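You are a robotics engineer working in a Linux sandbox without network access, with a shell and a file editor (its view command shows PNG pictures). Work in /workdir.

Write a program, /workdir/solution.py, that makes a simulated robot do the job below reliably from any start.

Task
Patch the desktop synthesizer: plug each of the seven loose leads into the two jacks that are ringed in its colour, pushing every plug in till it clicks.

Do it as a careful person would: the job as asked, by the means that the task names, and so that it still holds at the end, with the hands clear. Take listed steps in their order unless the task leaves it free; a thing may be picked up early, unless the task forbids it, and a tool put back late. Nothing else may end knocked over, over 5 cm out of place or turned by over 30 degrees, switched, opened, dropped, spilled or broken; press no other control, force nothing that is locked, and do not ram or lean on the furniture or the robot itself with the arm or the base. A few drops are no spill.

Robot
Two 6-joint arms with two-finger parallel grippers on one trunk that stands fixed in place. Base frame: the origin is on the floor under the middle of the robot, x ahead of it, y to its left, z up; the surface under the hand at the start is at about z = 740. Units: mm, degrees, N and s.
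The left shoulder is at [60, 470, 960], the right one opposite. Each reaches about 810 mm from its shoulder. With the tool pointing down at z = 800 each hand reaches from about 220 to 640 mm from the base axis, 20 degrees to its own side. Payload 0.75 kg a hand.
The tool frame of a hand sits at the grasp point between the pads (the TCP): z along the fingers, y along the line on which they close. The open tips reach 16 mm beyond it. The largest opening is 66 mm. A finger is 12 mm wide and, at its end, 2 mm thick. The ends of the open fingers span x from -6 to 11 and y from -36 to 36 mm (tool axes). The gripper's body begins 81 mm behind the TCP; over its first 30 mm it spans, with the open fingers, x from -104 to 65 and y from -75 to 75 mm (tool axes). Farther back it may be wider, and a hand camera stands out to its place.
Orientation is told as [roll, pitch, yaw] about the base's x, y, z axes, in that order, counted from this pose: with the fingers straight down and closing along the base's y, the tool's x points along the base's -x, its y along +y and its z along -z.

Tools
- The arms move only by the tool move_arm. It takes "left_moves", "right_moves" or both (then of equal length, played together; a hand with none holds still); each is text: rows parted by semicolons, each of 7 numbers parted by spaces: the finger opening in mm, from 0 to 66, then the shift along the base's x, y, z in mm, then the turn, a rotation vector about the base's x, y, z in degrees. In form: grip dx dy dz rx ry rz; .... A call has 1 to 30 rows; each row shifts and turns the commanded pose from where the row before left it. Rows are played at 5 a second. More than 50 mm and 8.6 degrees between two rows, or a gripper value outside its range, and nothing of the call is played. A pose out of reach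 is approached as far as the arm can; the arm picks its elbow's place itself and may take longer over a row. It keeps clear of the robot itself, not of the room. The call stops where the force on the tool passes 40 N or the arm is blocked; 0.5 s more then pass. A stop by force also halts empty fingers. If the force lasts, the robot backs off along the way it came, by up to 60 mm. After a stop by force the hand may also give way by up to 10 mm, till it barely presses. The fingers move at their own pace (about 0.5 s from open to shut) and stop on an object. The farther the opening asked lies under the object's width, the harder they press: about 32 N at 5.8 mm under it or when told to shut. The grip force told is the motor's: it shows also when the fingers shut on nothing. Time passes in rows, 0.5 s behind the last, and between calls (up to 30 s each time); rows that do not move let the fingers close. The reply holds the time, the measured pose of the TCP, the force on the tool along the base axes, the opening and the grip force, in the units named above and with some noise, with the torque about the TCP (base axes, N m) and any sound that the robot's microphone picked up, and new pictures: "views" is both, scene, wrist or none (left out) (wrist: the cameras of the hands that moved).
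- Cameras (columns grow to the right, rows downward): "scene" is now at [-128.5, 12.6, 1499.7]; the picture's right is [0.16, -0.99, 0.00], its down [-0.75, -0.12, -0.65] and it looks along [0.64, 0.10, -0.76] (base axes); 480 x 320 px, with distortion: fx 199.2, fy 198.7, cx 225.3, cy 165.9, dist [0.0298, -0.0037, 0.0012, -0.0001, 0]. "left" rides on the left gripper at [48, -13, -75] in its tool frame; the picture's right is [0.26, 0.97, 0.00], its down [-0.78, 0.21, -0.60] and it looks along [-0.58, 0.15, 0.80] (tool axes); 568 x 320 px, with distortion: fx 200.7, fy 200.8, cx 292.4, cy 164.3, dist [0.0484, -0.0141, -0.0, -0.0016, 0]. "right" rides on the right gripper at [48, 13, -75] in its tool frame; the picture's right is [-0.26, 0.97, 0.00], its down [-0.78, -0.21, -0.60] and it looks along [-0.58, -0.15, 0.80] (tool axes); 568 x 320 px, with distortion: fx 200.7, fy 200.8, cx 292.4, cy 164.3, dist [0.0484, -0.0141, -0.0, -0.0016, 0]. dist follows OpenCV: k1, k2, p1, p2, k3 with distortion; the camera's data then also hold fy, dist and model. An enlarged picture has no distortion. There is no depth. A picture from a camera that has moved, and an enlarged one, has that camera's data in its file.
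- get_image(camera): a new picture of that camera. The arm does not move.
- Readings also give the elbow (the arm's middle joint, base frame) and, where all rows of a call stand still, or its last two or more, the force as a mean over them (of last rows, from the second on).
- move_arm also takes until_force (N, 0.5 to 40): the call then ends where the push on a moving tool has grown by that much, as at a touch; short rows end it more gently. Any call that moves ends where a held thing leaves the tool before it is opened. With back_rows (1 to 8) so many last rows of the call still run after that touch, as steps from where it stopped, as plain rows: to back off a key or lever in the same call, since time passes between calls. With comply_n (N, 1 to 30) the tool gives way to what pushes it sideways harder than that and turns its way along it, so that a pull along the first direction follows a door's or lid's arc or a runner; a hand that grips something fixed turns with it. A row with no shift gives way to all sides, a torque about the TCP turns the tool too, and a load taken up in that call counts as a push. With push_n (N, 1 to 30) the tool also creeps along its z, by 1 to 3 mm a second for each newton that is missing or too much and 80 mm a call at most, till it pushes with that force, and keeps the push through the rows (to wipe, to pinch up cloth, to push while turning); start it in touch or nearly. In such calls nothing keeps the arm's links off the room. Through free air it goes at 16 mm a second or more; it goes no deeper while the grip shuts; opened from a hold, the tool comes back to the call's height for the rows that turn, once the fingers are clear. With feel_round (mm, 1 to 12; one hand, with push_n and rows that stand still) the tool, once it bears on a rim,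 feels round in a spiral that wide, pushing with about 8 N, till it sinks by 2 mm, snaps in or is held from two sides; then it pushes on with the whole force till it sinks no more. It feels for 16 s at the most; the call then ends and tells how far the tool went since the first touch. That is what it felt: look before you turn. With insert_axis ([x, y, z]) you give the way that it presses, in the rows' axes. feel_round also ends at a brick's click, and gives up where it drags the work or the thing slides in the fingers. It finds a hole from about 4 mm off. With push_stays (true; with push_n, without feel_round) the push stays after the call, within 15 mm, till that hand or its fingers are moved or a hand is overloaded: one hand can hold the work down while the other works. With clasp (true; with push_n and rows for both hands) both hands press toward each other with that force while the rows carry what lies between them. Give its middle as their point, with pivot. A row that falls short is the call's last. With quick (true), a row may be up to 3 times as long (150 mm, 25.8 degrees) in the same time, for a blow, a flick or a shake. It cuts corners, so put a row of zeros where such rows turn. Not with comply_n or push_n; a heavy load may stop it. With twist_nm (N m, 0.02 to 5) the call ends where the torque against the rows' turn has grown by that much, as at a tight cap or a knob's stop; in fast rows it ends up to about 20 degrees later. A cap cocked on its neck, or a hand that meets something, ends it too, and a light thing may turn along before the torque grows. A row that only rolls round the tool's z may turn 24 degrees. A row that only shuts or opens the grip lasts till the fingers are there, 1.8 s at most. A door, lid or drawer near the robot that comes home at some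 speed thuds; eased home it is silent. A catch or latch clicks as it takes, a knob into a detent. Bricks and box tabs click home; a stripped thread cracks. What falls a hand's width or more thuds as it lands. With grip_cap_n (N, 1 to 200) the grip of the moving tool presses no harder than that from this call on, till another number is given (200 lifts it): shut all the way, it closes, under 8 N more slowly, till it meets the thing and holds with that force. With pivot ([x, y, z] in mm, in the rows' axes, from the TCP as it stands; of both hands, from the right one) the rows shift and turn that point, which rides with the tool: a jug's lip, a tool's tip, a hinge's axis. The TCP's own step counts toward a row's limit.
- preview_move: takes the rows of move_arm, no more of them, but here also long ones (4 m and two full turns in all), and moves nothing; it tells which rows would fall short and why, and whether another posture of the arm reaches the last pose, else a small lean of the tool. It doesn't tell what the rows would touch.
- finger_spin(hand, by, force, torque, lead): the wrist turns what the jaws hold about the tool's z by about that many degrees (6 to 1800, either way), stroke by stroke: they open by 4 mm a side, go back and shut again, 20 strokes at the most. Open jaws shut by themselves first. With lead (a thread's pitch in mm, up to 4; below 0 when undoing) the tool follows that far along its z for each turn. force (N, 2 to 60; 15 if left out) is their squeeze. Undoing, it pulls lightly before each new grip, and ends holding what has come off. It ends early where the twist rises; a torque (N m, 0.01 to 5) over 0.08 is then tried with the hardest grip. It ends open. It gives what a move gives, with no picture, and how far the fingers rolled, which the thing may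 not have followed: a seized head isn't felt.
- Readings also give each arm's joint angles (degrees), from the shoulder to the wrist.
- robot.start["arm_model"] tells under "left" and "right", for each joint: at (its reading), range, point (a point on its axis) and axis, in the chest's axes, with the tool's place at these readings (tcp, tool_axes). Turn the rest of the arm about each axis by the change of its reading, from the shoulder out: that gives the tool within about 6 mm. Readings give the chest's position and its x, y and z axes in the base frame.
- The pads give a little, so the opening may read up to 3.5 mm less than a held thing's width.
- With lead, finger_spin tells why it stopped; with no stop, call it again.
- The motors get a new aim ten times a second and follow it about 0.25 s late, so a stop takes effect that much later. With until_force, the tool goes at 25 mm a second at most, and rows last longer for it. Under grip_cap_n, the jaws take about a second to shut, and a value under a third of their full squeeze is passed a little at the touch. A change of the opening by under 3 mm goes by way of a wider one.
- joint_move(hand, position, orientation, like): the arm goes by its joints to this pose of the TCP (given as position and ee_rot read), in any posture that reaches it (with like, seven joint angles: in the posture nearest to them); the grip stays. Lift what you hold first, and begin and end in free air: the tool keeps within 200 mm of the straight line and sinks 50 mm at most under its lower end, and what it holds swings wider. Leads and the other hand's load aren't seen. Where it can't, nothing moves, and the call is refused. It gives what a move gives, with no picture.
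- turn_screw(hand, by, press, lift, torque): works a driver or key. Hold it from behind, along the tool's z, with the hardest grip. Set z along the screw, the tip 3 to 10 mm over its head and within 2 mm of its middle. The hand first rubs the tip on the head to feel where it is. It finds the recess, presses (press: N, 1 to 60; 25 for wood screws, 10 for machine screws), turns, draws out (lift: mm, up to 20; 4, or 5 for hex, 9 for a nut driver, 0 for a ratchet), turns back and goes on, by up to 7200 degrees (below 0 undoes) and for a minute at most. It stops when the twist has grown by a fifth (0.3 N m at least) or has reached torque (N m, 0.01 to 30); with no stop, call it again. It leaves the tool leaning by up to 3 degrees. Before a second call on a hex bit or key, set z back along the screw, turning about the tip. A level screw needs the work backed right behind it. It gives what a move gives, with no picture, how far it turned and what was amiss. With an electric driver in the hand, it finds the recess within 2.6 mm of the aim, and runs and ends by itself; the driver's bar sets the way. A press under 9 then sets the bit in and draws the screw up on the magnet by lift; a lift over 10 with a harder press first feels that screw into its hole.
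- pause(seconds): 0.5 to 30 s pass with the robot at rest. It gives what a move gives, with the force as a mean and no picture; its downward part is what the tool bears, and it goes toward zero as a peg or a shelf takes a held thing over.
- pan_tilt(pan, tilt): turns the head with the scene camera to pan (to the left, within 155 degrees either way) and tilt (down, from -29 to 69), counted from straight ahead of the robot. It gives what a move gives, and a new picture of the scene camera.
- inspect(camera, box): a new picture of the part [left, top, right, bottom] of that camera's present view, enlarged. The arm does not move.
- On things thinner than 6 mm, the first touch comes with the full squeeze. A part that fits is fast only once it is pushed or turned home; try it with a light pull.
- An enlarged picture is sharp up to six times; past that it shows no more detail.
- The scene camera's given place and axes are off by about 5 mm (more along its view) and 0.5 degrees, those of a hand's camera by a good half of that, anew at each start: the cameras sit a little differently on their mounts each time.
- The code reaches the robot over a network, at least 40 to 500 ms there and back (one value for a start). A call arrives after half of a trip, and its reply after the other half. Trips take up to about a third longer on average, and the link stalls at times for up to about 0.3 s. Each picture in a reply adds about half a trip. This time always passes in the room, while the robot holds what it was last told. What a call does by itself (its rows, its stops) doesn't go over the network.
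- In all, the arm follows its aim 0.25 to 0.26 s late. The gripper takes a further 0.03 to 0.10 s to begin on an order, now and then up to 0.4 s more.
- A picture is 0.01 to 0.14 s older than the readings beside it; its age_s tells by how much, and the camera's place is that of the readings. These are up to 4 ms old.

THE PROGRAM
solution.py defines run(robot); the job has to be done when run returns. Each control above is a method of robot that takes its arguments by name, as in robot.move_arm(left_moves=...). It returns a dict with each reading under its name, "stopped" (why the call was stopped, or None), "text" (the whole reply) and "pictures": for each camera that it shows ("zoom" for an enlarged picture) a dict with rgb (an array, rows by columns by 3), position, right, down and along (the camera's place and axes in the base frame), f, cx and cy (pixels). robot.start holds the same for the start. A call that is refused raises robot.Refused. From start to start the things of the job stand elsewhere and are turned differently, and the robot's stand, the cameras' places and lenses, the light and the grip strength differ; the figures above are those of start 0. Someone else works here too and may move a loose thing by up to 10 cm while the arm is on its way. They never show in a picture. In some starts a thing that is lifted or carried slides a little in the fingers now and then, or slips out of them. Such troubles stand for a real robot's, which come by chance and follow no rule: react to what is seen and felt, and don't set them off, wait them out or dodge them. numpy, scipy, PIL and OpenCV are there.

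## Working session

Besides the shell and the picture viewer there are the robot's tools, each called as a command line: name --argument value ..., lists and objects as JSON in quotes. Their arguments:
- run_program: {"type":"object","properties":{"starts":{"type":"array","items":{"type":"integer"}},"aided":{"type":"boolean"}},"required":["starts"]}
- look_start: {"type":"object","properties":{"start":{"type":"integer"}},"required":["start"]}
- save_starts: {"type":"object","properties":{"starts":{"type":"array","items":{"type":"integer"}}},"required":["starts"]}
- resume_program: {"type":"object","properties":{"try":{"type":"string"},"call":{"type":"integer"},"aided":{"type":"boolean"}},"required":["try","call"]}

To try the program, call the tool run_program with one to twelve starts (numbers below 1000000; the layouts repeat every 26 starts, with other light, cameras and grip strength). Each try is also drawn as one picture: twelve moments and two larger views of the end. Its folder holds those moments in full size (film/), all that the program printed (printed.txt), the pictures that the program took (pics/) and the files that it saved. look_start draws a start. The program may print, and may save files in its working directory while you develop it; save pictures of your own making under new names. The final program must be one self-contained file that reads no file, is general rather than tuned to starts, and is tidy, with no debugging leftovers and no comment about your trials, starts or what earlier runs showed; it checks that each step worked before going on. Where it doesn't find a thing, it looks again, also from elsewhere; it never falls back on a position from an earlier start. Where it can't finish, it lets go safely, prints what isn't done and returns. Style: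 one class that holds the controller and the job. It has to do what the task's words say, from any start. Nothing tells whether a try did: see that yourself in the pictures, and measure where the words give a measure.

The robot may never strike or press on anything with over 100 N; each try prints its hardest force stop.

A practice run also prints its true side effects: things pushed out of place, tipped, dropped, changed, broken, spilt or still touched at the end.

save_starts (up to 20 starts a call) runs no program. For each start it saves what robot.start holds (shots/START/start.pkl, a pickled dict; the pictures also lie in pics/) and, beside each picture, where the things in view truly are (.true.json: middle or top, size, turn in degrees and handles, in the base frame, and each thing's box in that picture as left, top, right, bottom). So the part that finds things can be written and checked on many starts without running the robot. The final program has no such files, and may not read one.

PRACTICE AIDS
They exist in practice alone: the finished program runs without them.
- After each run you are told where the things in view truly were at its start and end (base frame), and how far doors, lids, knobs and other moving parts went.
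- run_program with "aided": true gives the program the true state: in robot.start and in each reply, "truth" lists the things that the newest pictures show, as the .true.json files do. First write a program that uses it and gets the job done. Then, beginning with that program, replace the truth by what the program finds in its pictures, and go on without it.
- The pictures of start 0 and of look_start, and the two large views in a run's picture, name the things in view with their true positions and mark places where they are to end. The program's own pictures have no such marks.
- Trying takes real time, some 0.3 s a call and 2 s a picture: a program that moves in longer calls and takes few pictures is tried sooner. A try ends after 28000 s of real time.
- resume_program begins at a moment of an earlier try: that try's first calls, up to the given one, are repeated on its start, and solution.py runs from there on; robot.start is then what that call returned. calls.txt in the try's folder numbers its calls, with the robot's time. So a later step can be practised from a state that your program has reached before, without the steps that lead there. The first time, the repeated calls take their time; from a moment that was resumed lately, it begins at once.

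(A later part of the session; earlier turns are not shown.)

```bash
cd /workdir && wc -l src/*.py && sed -n 1,440p src/d_job.py
```

```text
  166 src/a_math.py
  164 src/b_kin.py
  323 src/c_see.py
  873 src/d_job.py
   52 src/z_dev.py
 1578 total


class Patcher:
    """Drives the two arms and plugs the leads into the synthesizer."""

    def __init__(self, robot):
        self.robot = robot
        self.state, self.poses = {}, {}
        self.take(robot.start)
        self.scene, self.lens = None, robot.start['pictures']
        self.aim = dict(self.poses)
        self.side = {hand: np.zeros(6) for hand in HANDS}
        self.gap = dict.fromkeys(HANDS, 66.)
        self.eye, self.cast = {}, {}
        self.sightings = {hand: np.c_[0.02 * np.eye(3), np.zeros(3)] for hand in HANDS}
        for hand in HANDS:
            if hand not in self.lens: continue  #D
            picture, (p, R) = self.lens[hand], self.poses[hand]
            self.eye[hand] = R.T @ camera_axes(picture), (picture['position'] - p) @ R
        self.panel, self.rings, self.palette = None, {}, {}
        self.seated, self.first_seen, self.view, self.ground = set(), {}, [], None
        self.socket, self.hole = None, None
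        self.offset = {hand: np.zeros(3) for hand in HANDS}
        self.mishaps, self.unplugged, self.passes = [], 0, 0
        self.busy, self.held, self.facets, self.taken = None, None, None, None

    # Moving.

    def take(self, reply):
        self.state.update(reply)
        for hand in HANDS:
            if hand + '_position' in reply:
                R = Rotation.from_euler('xyz', reply[hand + '_ee_rot'], degrees=True).as_matrix()
                self.poses[hand] = np.array(reply[hand + '_position'], float), R @ TOOL_DOWN
        return reply

    def call(self, tool, **arguments):
        return self.take(getattr(self.robot, tool)(**arguments))

    def joints(self, hand):
        return inverse(hand, *self.poses[hand])

    def neutral(self, hand):
        """The command under which the hand stays where it is without pushing."""
        q = self.joints(hand)
        return forward(hand, q + sag(q))

    def command(self, hand, poses, gap=None, touch=False):
        """Plays commanded poses as rows; a stop is a trouble unless a touch is expected."""
        self.gap[hand] = self.gap[hand] if gap is None else gap
        rows = []
        for p, R in poses:
            shift, spin = p - self.aim[hand][0], rotvec(R @ self.aim[hand][1].T)
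            count = int(max(norm(shift) / 49.9, norm(spin) / 8.55)) + 1
            rows += [' '.join(f'{value:.4f}' for value in (self.gap[hand], *shift / count, *spin / count))] * count
            self.aim[hand] = p, R
        for k in range(0, len(rows), 30):
            reply = self.call('move_arm', **{hand + '_moves': '; '.join(rows[k:k + 30])})
            if reply['stopped']:
                self.aim[hand] = self.neutral(hand)
                say('   STOP', reply['stopped'][:90])  #D
                if touch:
                    break
                raise Trouble(reply['stopped'])
        return reply

    def follow(self, hand, path, gap=None, speed=45., ease=1.67, trim=0., touch=False, tolerance=25.):
        """Follows a joint path, making up for the joints' sag and friction, and checks that the hand has got there."""
        poses, last = [], path[0]
        for q in paced(hand, path, speed, ease):
            moving = abs(q - last) > 0.03
            self.side[hand], last = np.where(moving, np.sign(q - last), self.side[hand]), np.where(moving, q, last)
            poses.append(forward(hand, q + sag(q) + self.side[hand] * FRICTION + trim))
        reply = self.command(hand, poses, gap, touch)
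        say('    miss', self.poses[hand][0] - forward(hand, path[-1])[0], self.joints(hand), self.state[hand + '_ft_force'])  #D
        if norm(self.poses[hand][0] - forward(hand, path[-1])[0]) > tolerance:
            say('TEXT', reply['text'][:300].replace('\n', ' | '))  #D
            self.aim[hand] = self.neutral(hand)
            raise Trouble('the hand is held back')

    def trim(self, hand):
        """By how much more than foreseen the joints trail their command; true while the hand is free."""
        q = self.joints(hand)
        return np.clip(wrap(inverse(hand, *self.aim[hand]) - q - sag(q) - self.side[hand] * FRICTION), -TRIM, TRIM)

    def line(self, hand, p, R=None, **options):
        """Moves the tool straight to a pose."""
        start, axes = self.poses[hand]
        t = np.linspace(0, 1, 25)[:, None]
        spin = np.zeros(3) if R is None else rotvec(R @ axes.T)
        path = inverse(hand, start + (p - start) * t, rotmat(spin * t) @ axes)
        self.follow(hand, np.unwrap(path, period=360, axis=0), **options)

    def press(self, hand, p, R, force, trim):
        """Eases the tool to a pose while a force builds up at the held plug's tip."""
        q = inverse(hand, p, R)
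        places, axes = forward(hand, q + np.vstack([np.zeros(6), 0.01 * np.eye(6)]))
        tips = places + axes @ (self.held[1] + TIP * self.held[0][:, 0])
        torques = np.degrees(tips[1:] - tips[0]) / 10 @ force
        self.side[hand] = np.where(abs(torques) > STIFFNESS * np.radians(FRICTION) / 2, np.sign(torques), self.side[hand])
        goal = q + sag(q) + self.side[hand] * FRICTION + trim + np.degrees(torques / STIFFNESS)
        path = np.linspace(inverse(hand, *self.aim[hand]), goal, 4)[1:]
        return self.command(hand, zip(*forward(hand, path)))

    def carry(self, hand, stations, **options):
        """Takes the held plug's middle through stations, each a point and the wrist's angles there."""
        knots = [np.r_[station] for station in [self.station(hand), *stations]]
        dense = np.vstack([np.linspace(a, b, 20) for a, b in zip(knots, knots[1:])])
        self.follow(hand, steer(hand, self.held[1], dense[:, :3], dense[:, 3:]), **options)
        self.check_hold(hand)

    def station(self, hand):
        """Where the held plug's middle is, and the wrist's angles."""
        p, R = self.poses[hand]
        return p + R @ self.held[1], self.joints(hand)[3:]

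    def swing(self, hand, p, R):
        """Goes by the joints to a pose in free air."""
        q = inverse(hand, p, R)
        try:
            reply = self.call('joint_move', hand=hand, position=p.tolist(), like=np.insert(q * JOINT_SIGNS[hand], 2, 0).tolist(),
                              orientation=Rotation.from_matrix(R @ TOOL_DOWN).as_euler('xyz', degrees=True).tolist())
        except self.robot.Refused:
            now, t = self.joints(hand), np.linspace(0, 1, 40)[:, None]
            start = self.poses[hand][0]
            say('REFUSED')  #D
            return self.follow(hand, steer(hand, np.zeros(3), start + (p - start) * t, now[3:] + (q - now)[3:] * t))
        self.aim[hand] = self.neutral(hand) if reply['stopped'] else (p, R)
        if reply['stopped']:
            raise Trouble(reply['stopped'])

    def come_over(self, hand, p, R):
        """Goes high above a pose, with the wrist set for it."""
        self.swing(hand, *forward(hand, steer(hand, np.zeros(3), np.r_[p[:2], 1000.], inverse(hand, p, R)[3:])))

    def park(self, hand):
        self.swing(hand, np.array([360., SHOULDER[hand][1], 1040.]), tool_axes(0., 10., 0.))

    def grip(self, hand, gap):
        """Sets the fingers with the arm at ease; a stop by force halts them, so they get a second go."""
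        for _ in range(2):
            if not self.command(hand, [self.neutral(hand)] * 2, gap, touch=True)['stopped']:
                break

    def withdraw(self):
        """The hand at work lets go, backs out along its fingers, rises and parks."""
        hand, self.held = self.busy, None
        if hand:
            if self.gap[hand] < 17:
                self.grip(hand, 17.)
            (p, R), wrist = self.poses[hand], self.joints(hand)[3:]
            if p[2] < 890:
                back = outward(hand, p + unit(UP - R[:, 2]) * 60, 290)
                path = np.vstack([np.linspace(p, back, 10), np.linspace(back, outward(hand, np.r_[back[:2], 980.], 340), 10)])
                self.follow(hand, steer(hand, np.zeros(3), path, np.tile(wrist, (20, 1))), speed=35.)
            self.park(hand)
        self.busy = None

    # Seeing.

    def enlarge(self, camera, corner, size):
        box = np.r_[corner, corner + size].astype(int).tolist()
        return dict(self.robot.inspect(camera=camera, box=box)['pictures']['zoom'])

    def zoom(self, hand, points):
        """An enlarged picture of these points from a hand's camera."""
        (p, R), (axes, eye) = self.poses[hand], self.eye[hand]
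        lens = self.lens[hand]
        size, uv = np.array(lens['rgb'].shape[1::-1]), pixels(lens, ((points - p) @ R - eye) @ axes)
        half = size * np.clip((np.ptp(uv, axis=0) / size).max(), 0.2, 0.98) / 2
        picture = self.enlarge(hand, np.clip((uv.min(0) + uv.max(0)) / 2, half, size - half) - half, 2 * half)
        R = camera_axes(picture) @ axes.T
        self.poses[hand] = picture['position'] - R @ eye, R
        return picture

    def mount(self, hand):
        """How far the hand's camera sits from its given place, in tool axes."""
        return np.linalg.solve(self.sightings[hand][:, :3], self.sightings[hand][:, 3])

    def sight_fingers(self, hand, picture):
        """Learns about the camera's mount from where the open fingertips show."""
        p, R = self.poses[hand]
        for finger in finger_points(self.gap[hand]):
            ray = sight_finger(picture, p + finger[:12] @ R.T)
            if ray is not None:
                across = np.eye(3) - np.outer(ray @ R, ray @ R)
                self.sightings[hand] += np.c_[across, across @ (finger[2] - (picture['position'] - p) @ R)]

    def placed(self, hand, picture):
        return {**picture, 'position': picture['position'] + self.poses[hand][1] @ self.mount(hand)}

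    def fingers(self, hand, sections):
        """Corners of the fingers' outer sections, the finger on the camera's side first."""
        p, R = self.poses[hand]
        points = finger_points(self.state[hand + '_finger_gap'])[:, :4 * sections]
        return p + points[::-1 if self.eye[hand][1][1] > 0 else 1] @ R.T

    def colours(self, hand):
        return {name: colour * self.cast[hand] for name, colour in self.palette.items()}

    def survey(self, low, high, z=TABLE):
        """Enlarged pictures from the head that cover a part of the table, or of a plane above it."""
        uv = project(self.scene, np.array([[x, y, z] for x in (low[0], high[0]) for y in (low[1], high[1])]))
        size, tile = np.array(self.scene['rgb'].shape[1::-1]), np.array([96, 64])
        first, last = np.clip(uv.min(0), 0, size - tile), np.clip(uv.max(0) - tile, 0, size - tile)
        counts = np.ceil(np.maximum(last - first, 0) / (tile - 3)).astype(int) + 1
        corners = itertools.product(*(np.linspace(a, b, n) if n > 1 else [(a + b) / 2] for a, b, n in zip(first, last, counts)))
        return [self.enlarge('scene', corner, tile) for corner in corners]

    def jack(self, index, panel=None):
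        axes, origin = panel or self.panel
        return origin + JACKS[index] @ axes.T

    def front_zone(self):
        return np.maximum(self.panel[1][:2] - [260, 380], WORKSPACE[0]), self.panel[1][:2] + [90, 380]

    def read_panel(self):
        """Finds the synthesizer and the colours of its rings; tells whether each colour has two."""
        self.panel = find_grid([self.scene])
        self.panel = find_grid(pictures := self.survey(*self.front_zone()))
        colours = np.median(plan_view(pictures, self.jack(slice(None))[:, None] + circle(8.5, 24)), 1)
        hues, saturations, values = hsv(colours / np.maximum(colours[colours.min(1).argmax()], 1))
        self.rings = {jack: 'white' if saturations[jack] < 0.25 else min(HUES, key=lambda name: abs(wrap(hues[jack] - HUES[name])))
                      for jack in range(len(JACKS)) if values[jack] > 0.4}
        self.palette = {name: colours[self.jacks_of(name)].mean(0) for name in set(self.rings.values())}
        x, y = self.panel[1][:2]
        self.palette['table'] = np.median(plan_view(pictures, plan_grid((x - 125, y - 300), (x - 75, y + 300), 4., TABLE)), (0, 1))
        for hand in HANDS:
            self.cast[hand] = table_colour(self.lens[hand]['rgb'], self.palette['table']) / self.palette['table']
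        say('panel', self.panel[1], bearing(self.panel[0][:, 0]), self.rings)  #D
        return all(len(self.jacks_of(name)) == 2 for name in LEADS)

    def track_panel(self):
        """Renews the synthesizer's pose, as it slides easily, and checks that no plug has come out again.
        Gives pictures of it and of the table in front."""
        for reach in (5., 45.):
            low, high = self.front_zone()
            pictures, pivot = self.survey(low, high + [2 * reach, 0]), self.panel[1]
            picture, spread = overhead(pictures, pivot, 150 + 2.5 * reach), np.array([reach, reach, 0.01, 0.01, 0.01, reach / 4])
            maps = ring_maps(picture['rgb'], self.palette)
            panel = seek_rings(picture, maps, self.rings, self.panel, pivot, spread)
            panel, count = fit_rings(picture, maps, self.rings, panel, pivot, spread)
            say('  track', panel[1] - pivot, rotvec(panel[0] @ self.panel[0].T), count)  #D
            if count > 120:
                self.panel = panel
                say('  EMPTY', [jack for jack in self.seated if hole_shows(pictures, self.jack(jack))])  #D
                self.seated = {jack for jack in self.seated if not hole_shows(pictures, self.jack(jack))}
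                break
        return pictures

    def extent(self, side):
        """How far out the synthesizer's jacks stand, or the plugs on this side of them lay."""
        x, y, _ = self.panel[1]
        return max([x] + [middle[0] for middle in self.first_seen.values() if (middle[1] - y) * side > 0])

    def read_ground(self, pictures, name):
        """Maps where these pictures show the table bare before and beside the synthesizer, where they would without this lead,
        and where they show the lead."""
        P = plan_grid(*WORKSPACE, 2., TABLE + 4)
        view = plan_view(pictures, P)
        wood = table_colour(view, self.palette['table'])
        likeness = np.degrees(np.arccos(np.clip(unit(view) @ unit(wood), -1, 1)))
        bare = ramp(likeness, 6, 4) * ramp(norm(view) / norm(wood), 0.55, 0.7)
        own = (lead_map(view, self.palette, name)[..., 0] > 0.2).astype(np.uint8)
        own = cv2.dilate(cv2.morphologyEx(own, cv2.MORPH_TOPHAT, np.ones((9, 9))), np.ones((5, 5)))
        u, v, _ = np.moveaxis((P - self.panel[1]) @ self.panel[0], -1, 0)
        usable = (u < CASE[0, 0]) | (abs(v) > CASE[1, 1]) & (P[..., 0] < np.where(v > 0, self.extent(1), self.extent(-1)) + 55)
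        self.view, self.ground = pictures, np.dstack([bare * usable, np.maximum(bare, own) * usable, own]).astype(np.float32)

    def jacks_of(self, name):
        return [jack for jack, ring in self.rings.items() if ring == name]

    def open_jacks(self, name):
        return [jack for jack in self.jacks_of(name) if jack not in self.seated]

    def plausible(self, name, middle, eye):
        """Whether a loose plug of this lead can lie here: not behind the synthesizer's outline, and within its cable's reach."""
        axes, origin = self.panel
        u, v, _ = (middle + (eye - middle) * (origin[2] - middle[2]) / (eye[2] - middle[2]) - origin) @ axes
        return not (-49 < u < 100 and abs(v) < 150) and all(
            norm(middle - self.jack(jack)) < 350 for jack in self.seated.intersection(self.jacks_of(name)))

    def loose_plugs(self, pictures, zone, name, palette=None):
        """The lead's plugs that lie on this part of the table."""
        P = plan_grid(*zone, 1., TABLE + PLUG_RADIUS)
        found = [candidate for candidate in find_plugs(lead_map(plan_view(pictures, P), palette or self.palette, name), P)
                 if self.plausible(name, candidate[1], pictures[0]['position'])]
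        say('  seen', name, [(round(s, 2), m.round(), round(yaw)) for s, m, yaw in found])  #D
        return [Plug(middle, yaw) for score, middle, yaw in found if score > 0.5][:len(self.open_jacks(name))]

    def scan(self, name):
        """Looks for a lead's plugs with the hands' cameras, from several places above the table."""
        for hand, (x, y) in itertools.product(HANDS, ((280., 220.), (430., 330.))):
            self.busy = hand
            self.swing(hand, np.array([x, np.copysign(y, SHOULDER[hand][1]), 950.]), TOOL_DOWN)
            self.grip(hand, 66.)
            size = np.array(self.lens[hand]['rgb'].shape[1::-1]) // 2
            pictures = [self.placed(hand, self.enlarge(hand, size * corner, size)) for corner in np.ndindex(2, 2)]
            draw_plan(pictures, *WORKSPACE)  #D
            self.withdraw()
            if plugs := self.loose_plugs(pictures, WORKSPACE, name, self.colours(hand)):
                return [Plug(plug.middle - self.offset[hand], plug.yaw) for plug in plugs]

    def find_lead(self, name, doubt):
        """The lead's loose plugs: looked for round the synthesizer and where they lay at first, then on the whole table,
        then, and also in doubt, from elsewhere."""
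        pictures, zone = self.track_panel(), self.front_zone()
        draw_plan(pictures, *zone)  #D
        if name in self.first_seen and len(self.open_jacks(name)) == 2:
            pictures += self.survey(*np.clip(self.first_seen[name][:2] + [[-95, -150], [95, 150]], *WORKSPACE))
            zone = WORKSPACE
        plugs = self.loose_plugs(pictures, zone, name)
        if len(plugs) < len(self.open_jacks(name)):
            pictures = self.survey(*WORKSPACE)
            plugs = self.loose_plugs(pictures, WORKSPACE, name)
        self.read_ground(pictures, name)
        return self.scan(name) or plugs if doubt or not plugs else plugs

    def spot_mate(self, name, point):
        """Where the plug that hangs from the held one shows, level with the point where it is expected."""
        P = plan_grid(point - 115, point + 115, 1., point[2])
        now, before = (lead_map(plan_view(pictures, P), self.palette, name)[..., 0]
                       for pictures in (self.survey(point - 60, point + 60, point[2]), self.view))
        new = now * (1 - cv2.dilate(before, np.ones((7, 7))))
        thick = (cv2.GaussianBlur(new, (0, 0), 3) - cv2.GaussianBlur(new, (0, 0), 12)) * np.exp(-(norm(P - point) / 250) ** 2)
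        say('   MATE', P[least(-thick)] - point, thick.max())  #D
        cv2.imwrite(f"m{DEV['calls']:04d}.jpg", (255 * np.dstack([before, now, np.clip(thick, 0, 1)]))[::-1, ::-1].astype(np.uint8))  #D
        return P[least(-thick)] if thick.max() > 0.4 else point

    def spot_plug(self, hand, name, plug, grasp, reach):
        """The lying plug as the hand's camera sees it, within reach of where it is expected, and the grasp that takes it
        with the least turn of the hand."""
        (p, R), facing = self.poses[hand], plug.yaw + grasp[3]
        picture = self.zoom(hand, np.vstack([plug.middle + circle(reach + 32, 8), p + finger_points(self.gap[hand] + 28)[:, 2] @ R.T]))
        note('spot', picture=picture, hand=hand, name=name, plug=tuple(plug), reach=reach, pose=(p, R), gap=self.gap[hand], mount=self.mount(hand), palette=self.colours(hand))  #D
        self.sight_fingers(hand, picture)
        picture = self.placed(hand, picture)
        self.cast[hand] = table_colour(picture['rgb'], self.colours(hand)['table']) / self.palette['table']
        maps = lead_map(picture['rgb'], self.colours(hand), name)
        if reach > 10:
            P = plan_grid(plug.middle - reach - 45, plug.middle + reach + 45, 1., plug.middle[2])
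            found = [Plug(middle, yaw) for _, middle, yaw in find_plugs(sample(maps, project(picture, P)), P)
                     if norm(middle - plug.middle) < reach and abs(wrap(yaw - plug.yaw)) < 30]
            if not found:
                draw(picture, plug.middle, lying(plug.yaw))  #D
                raise Trouble('the plug is not where it was seen')
            plug = min(found, key=lambda other: norm(other.middle - plug.middle))
        shown = finger_mask(picture, self.fingers(hand, 4))
        axes, middle, agreement = fit_plug(picture, maps[..., 0], shown, lying(plug.yaw), plug.middle, (6, 6, 8, 12, 5))
        say('   spot', middle, bearing(axes[:, 0]), 'pitch', -np.degrees(axes[2, 0]), 'agree', agreement, 'mount', self.mount(hand))  #D
        draw(picture, middle, axes)  #D
        if reach <= 10:
            count, facets, exact = match_plug(picture, maps[..., 2], shown, lying(bearing(axes[:, 0])), middle, 12)
            say('   exact', (exact - middle) @ axes, 'pitch', -np.degrees(facets[2, 0]), 'count', round(count))  #D
            if count > 30:
                axes, middle = facets, exact
            elif agreement < 0.45:
                raise Trouble('the plug does not show clearly')
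        elif agreement < 0.35:
            axes, middle = lying(plug.yaw), plug.middle
        yaw, skew = bearing(axes[:, 0]), max(abs(grasp[3]), 8)
        return Plug(middle, yaw), np.r_[grasp[:3], np.clip(wrap(facing - yaw), -skew, skew)]

    def spot_held(self, hand, name, picture):
        """Measures where the plug sits between the fingers; an earlier measure stands unless the picture shows a slip."""
        p, R = self.poses[hand]
        axes, middle = R @ self.held[0], p + R @ self.held[1]
        maps, shown = lead_map(picture['rgb'], self.colours(hand), name), finger_mask(picture, self.fingers(hand, 3)[:1])
        note('held', picture=picture, hand=hand, name=name, pose=(p, R), held=self.held, facets=self.facets, gap=self.state[hand + '_finger_gap'], palettes=[self.colours(hand)])  #D
        pale, pitch, needed = maps[..., 2], 12, 36
        if self.facets is not None:
            pale, pitch = 0 * pale, 4
            needed = max(needed, 14 + gauge_plug(picture, pale, shown, R @ self.facets, middle, (0.4, 0.2, 0.2, 0.5, 0.5, 4))[0])
        _, rough, _ = fit_plug(picture, maps[..., 0], shown, axes, middle, (5, 2, 2, 5, 2))
        count, facets, middle = match_plug(picture, pale, shown, axes, rough, pitch)
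        shift = ((middle - p) @ R - self.held[1]) @ self.held[0]
        say('   held', shift, 'pitch', -np.degrees(facets[:, 0] @ axes[:, 2]), 'count', round(count), 'needed', round(needed), 'angle', np.degrees(np.arccos(facets[:, 0] @ R[:, 2])), 'SLIP' * int(count > needed and self.facets is not None))  #D
        if count > needed and (abs(shift + 1.5 * UP) < [12, 4, 7.5]).all():
            up = unit(np.cross(facets[:, 0], axes[:, 1]))
            self.held = R.T @ np.c_[facets[:, 0], np.cross(up, facets[:, 0]), up], (middle - p) @ R
            self.facets = R.T @ facets
        if self.facets is not None:  #D
            draw_edges(picture, p + R @ self.held[1], R @ self.facets)  #D

    def spot_panel(self, hand, jack, panel, spread):
        """The panel's pose as the hand's camera sees it, and the picture, which also shows what is over the jack."""
        pivot = self.jack(jack, panel)
        picture = self.zoom(hand, np.vstack([pivot + circle(45 + 2.5 * spread[0], 8), pivot + UP * (62 + spread[0])]))
        picture = self.placed(hand, picture)
        note('panel', picture=picture, hand=hand, jack=jack, panel=panel, spread=spread, palette=self.colours(hand), seated=set(self.seated), rings=self.rings)  #D
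        maps = ring_maps(picture['rgb'], self.colours(hand))
        spread = np.repeat(spread, 3)
        panel = seek_rings(picture, maps, self.rings, panel, pivot, spread)
        panel, count = fit_rings(picture, maps, self.rings, panel, pivot, spread)
        say('   panel', hand, self.jack(jack, panel) - pivot, rotvec(panel[0] @ self.panel[0].T), 'count', count)  #D
        draw_rings(picture, panel)  #D
        if count < 40:
            raise Trouble('the rings do not show clearly')
        return panel, picture

    # Planning.

    def obstacles(self, seated, reach=0.):
        """Boxes to keep clear of, with the plugs in these jacks. Beside the synthesizer, what stands farther out than it,
        than the plugs lay and than this reach is taken to be tall."""
        y = self.panel[1][1]
        boxes = [(*self.panel, *CASE), (*self.panel, (52, -140, 0), (72, 140, 20)),
                 (np.eye(3), 0, (-500, -900, 0), (STAND_FRONT, 900, STAND_TOP))]
        boxes += [(np.eye(3), 0, (max(self.extent(side) + 20, reach), y + side - 350, 0), (1200, y + side + 350, TABLE + 190))
                  for side in (-570, 570)]
        return boxes + [(*self.panel, JACKS[jack] - [5, 5, 0], JACKS[jack] + [5, 5, FRONT - TAIL - 2]) for jack in seated]

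    def costs(self, hand, p, R, gap, boxes):
        """Costs of tool poses; those near an earlier mishap cost more, so that a failed step is tried another way."""
        return pose_cost(hand, p, R, gap, boxes) + sum(
            1.5 * np.exp(-(norm(p - place) / 100) ** 2 - ((R - axes) ** 2).sum((-1, -2)) / 0.4) for place, axes in self.mishaps)

    def grasp_costs(self, hand, plug, grasps, boxes):
        lean, skew = abs(grasps[..., 2]), abs(grasps[..., 3])
        return self.costs(hand, *grasp_pose(plug, grasps), 24., boxes) + lean * (12 + skew) / 720 + (skew / 30) ** 2

    def pick_costs(self, hand, plug):
        """Costs of taking a plug with each grasp; the hand's camera should look down on it, and the table beside it be bare."""
        R = tool_axes(0., GRASPS[..., 0], GRASPS[..., 1], GRASPS[..., 2])
        sight = (R @ unit(grip_point(R) - self.eye[hand][1])[..., None])[..., 0]
        beside = plug.middle + patch(range(-20, 16, 3), (-15, -12, 12, 15)) @ turn(2, plug.yaw).T
        return (self.grasp_costs(hand, plug, GRASPS, self.obstacles(self.seated, plug.middle[0] + self.leeway(plug)))
                + 8 * self.clutter(beside, 1, own=True).mean() + excess(np.degrees(np.arccos(-sight[..., 2])), 25, 20))

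    def jack_costs(self, hand, held, jack):
        """Costs of seating a plug in this jack, for each azimuth of the fingers on the panel."""
        p, R = tool_pose(held, self.jack(jack) + UP * FRONT, self.panel[0] @ standing(AZIMUTHS))
        q = inverse(hand, p, R)
        lever = np.cross(R[:, :, 2], UP)[:, None] @ (turn(2, q[:, 0]) @ turn(1, q[:, 1] + q[:, 2]))[:, :, 2:]
        sight = (p + R @ self.eye[hand][1] - self.jack(jack))[:, None, :2] * np.linspace(0.25, 0.8, 12)[:, None]
        others = self.seated - {jack}
        hidden = sum(ramp(norm(sight - (self.jack(other) - self.jack(jack))[:2]).min(1), 15, 6) for other in others)
        return self.costs(hand, p, R, 14., self.obstacles(others, 1000.)) + 2 * lever.ravel() ** 2 + 0.5 * hidden

    def clutter(self, points, blur, own=False):
```

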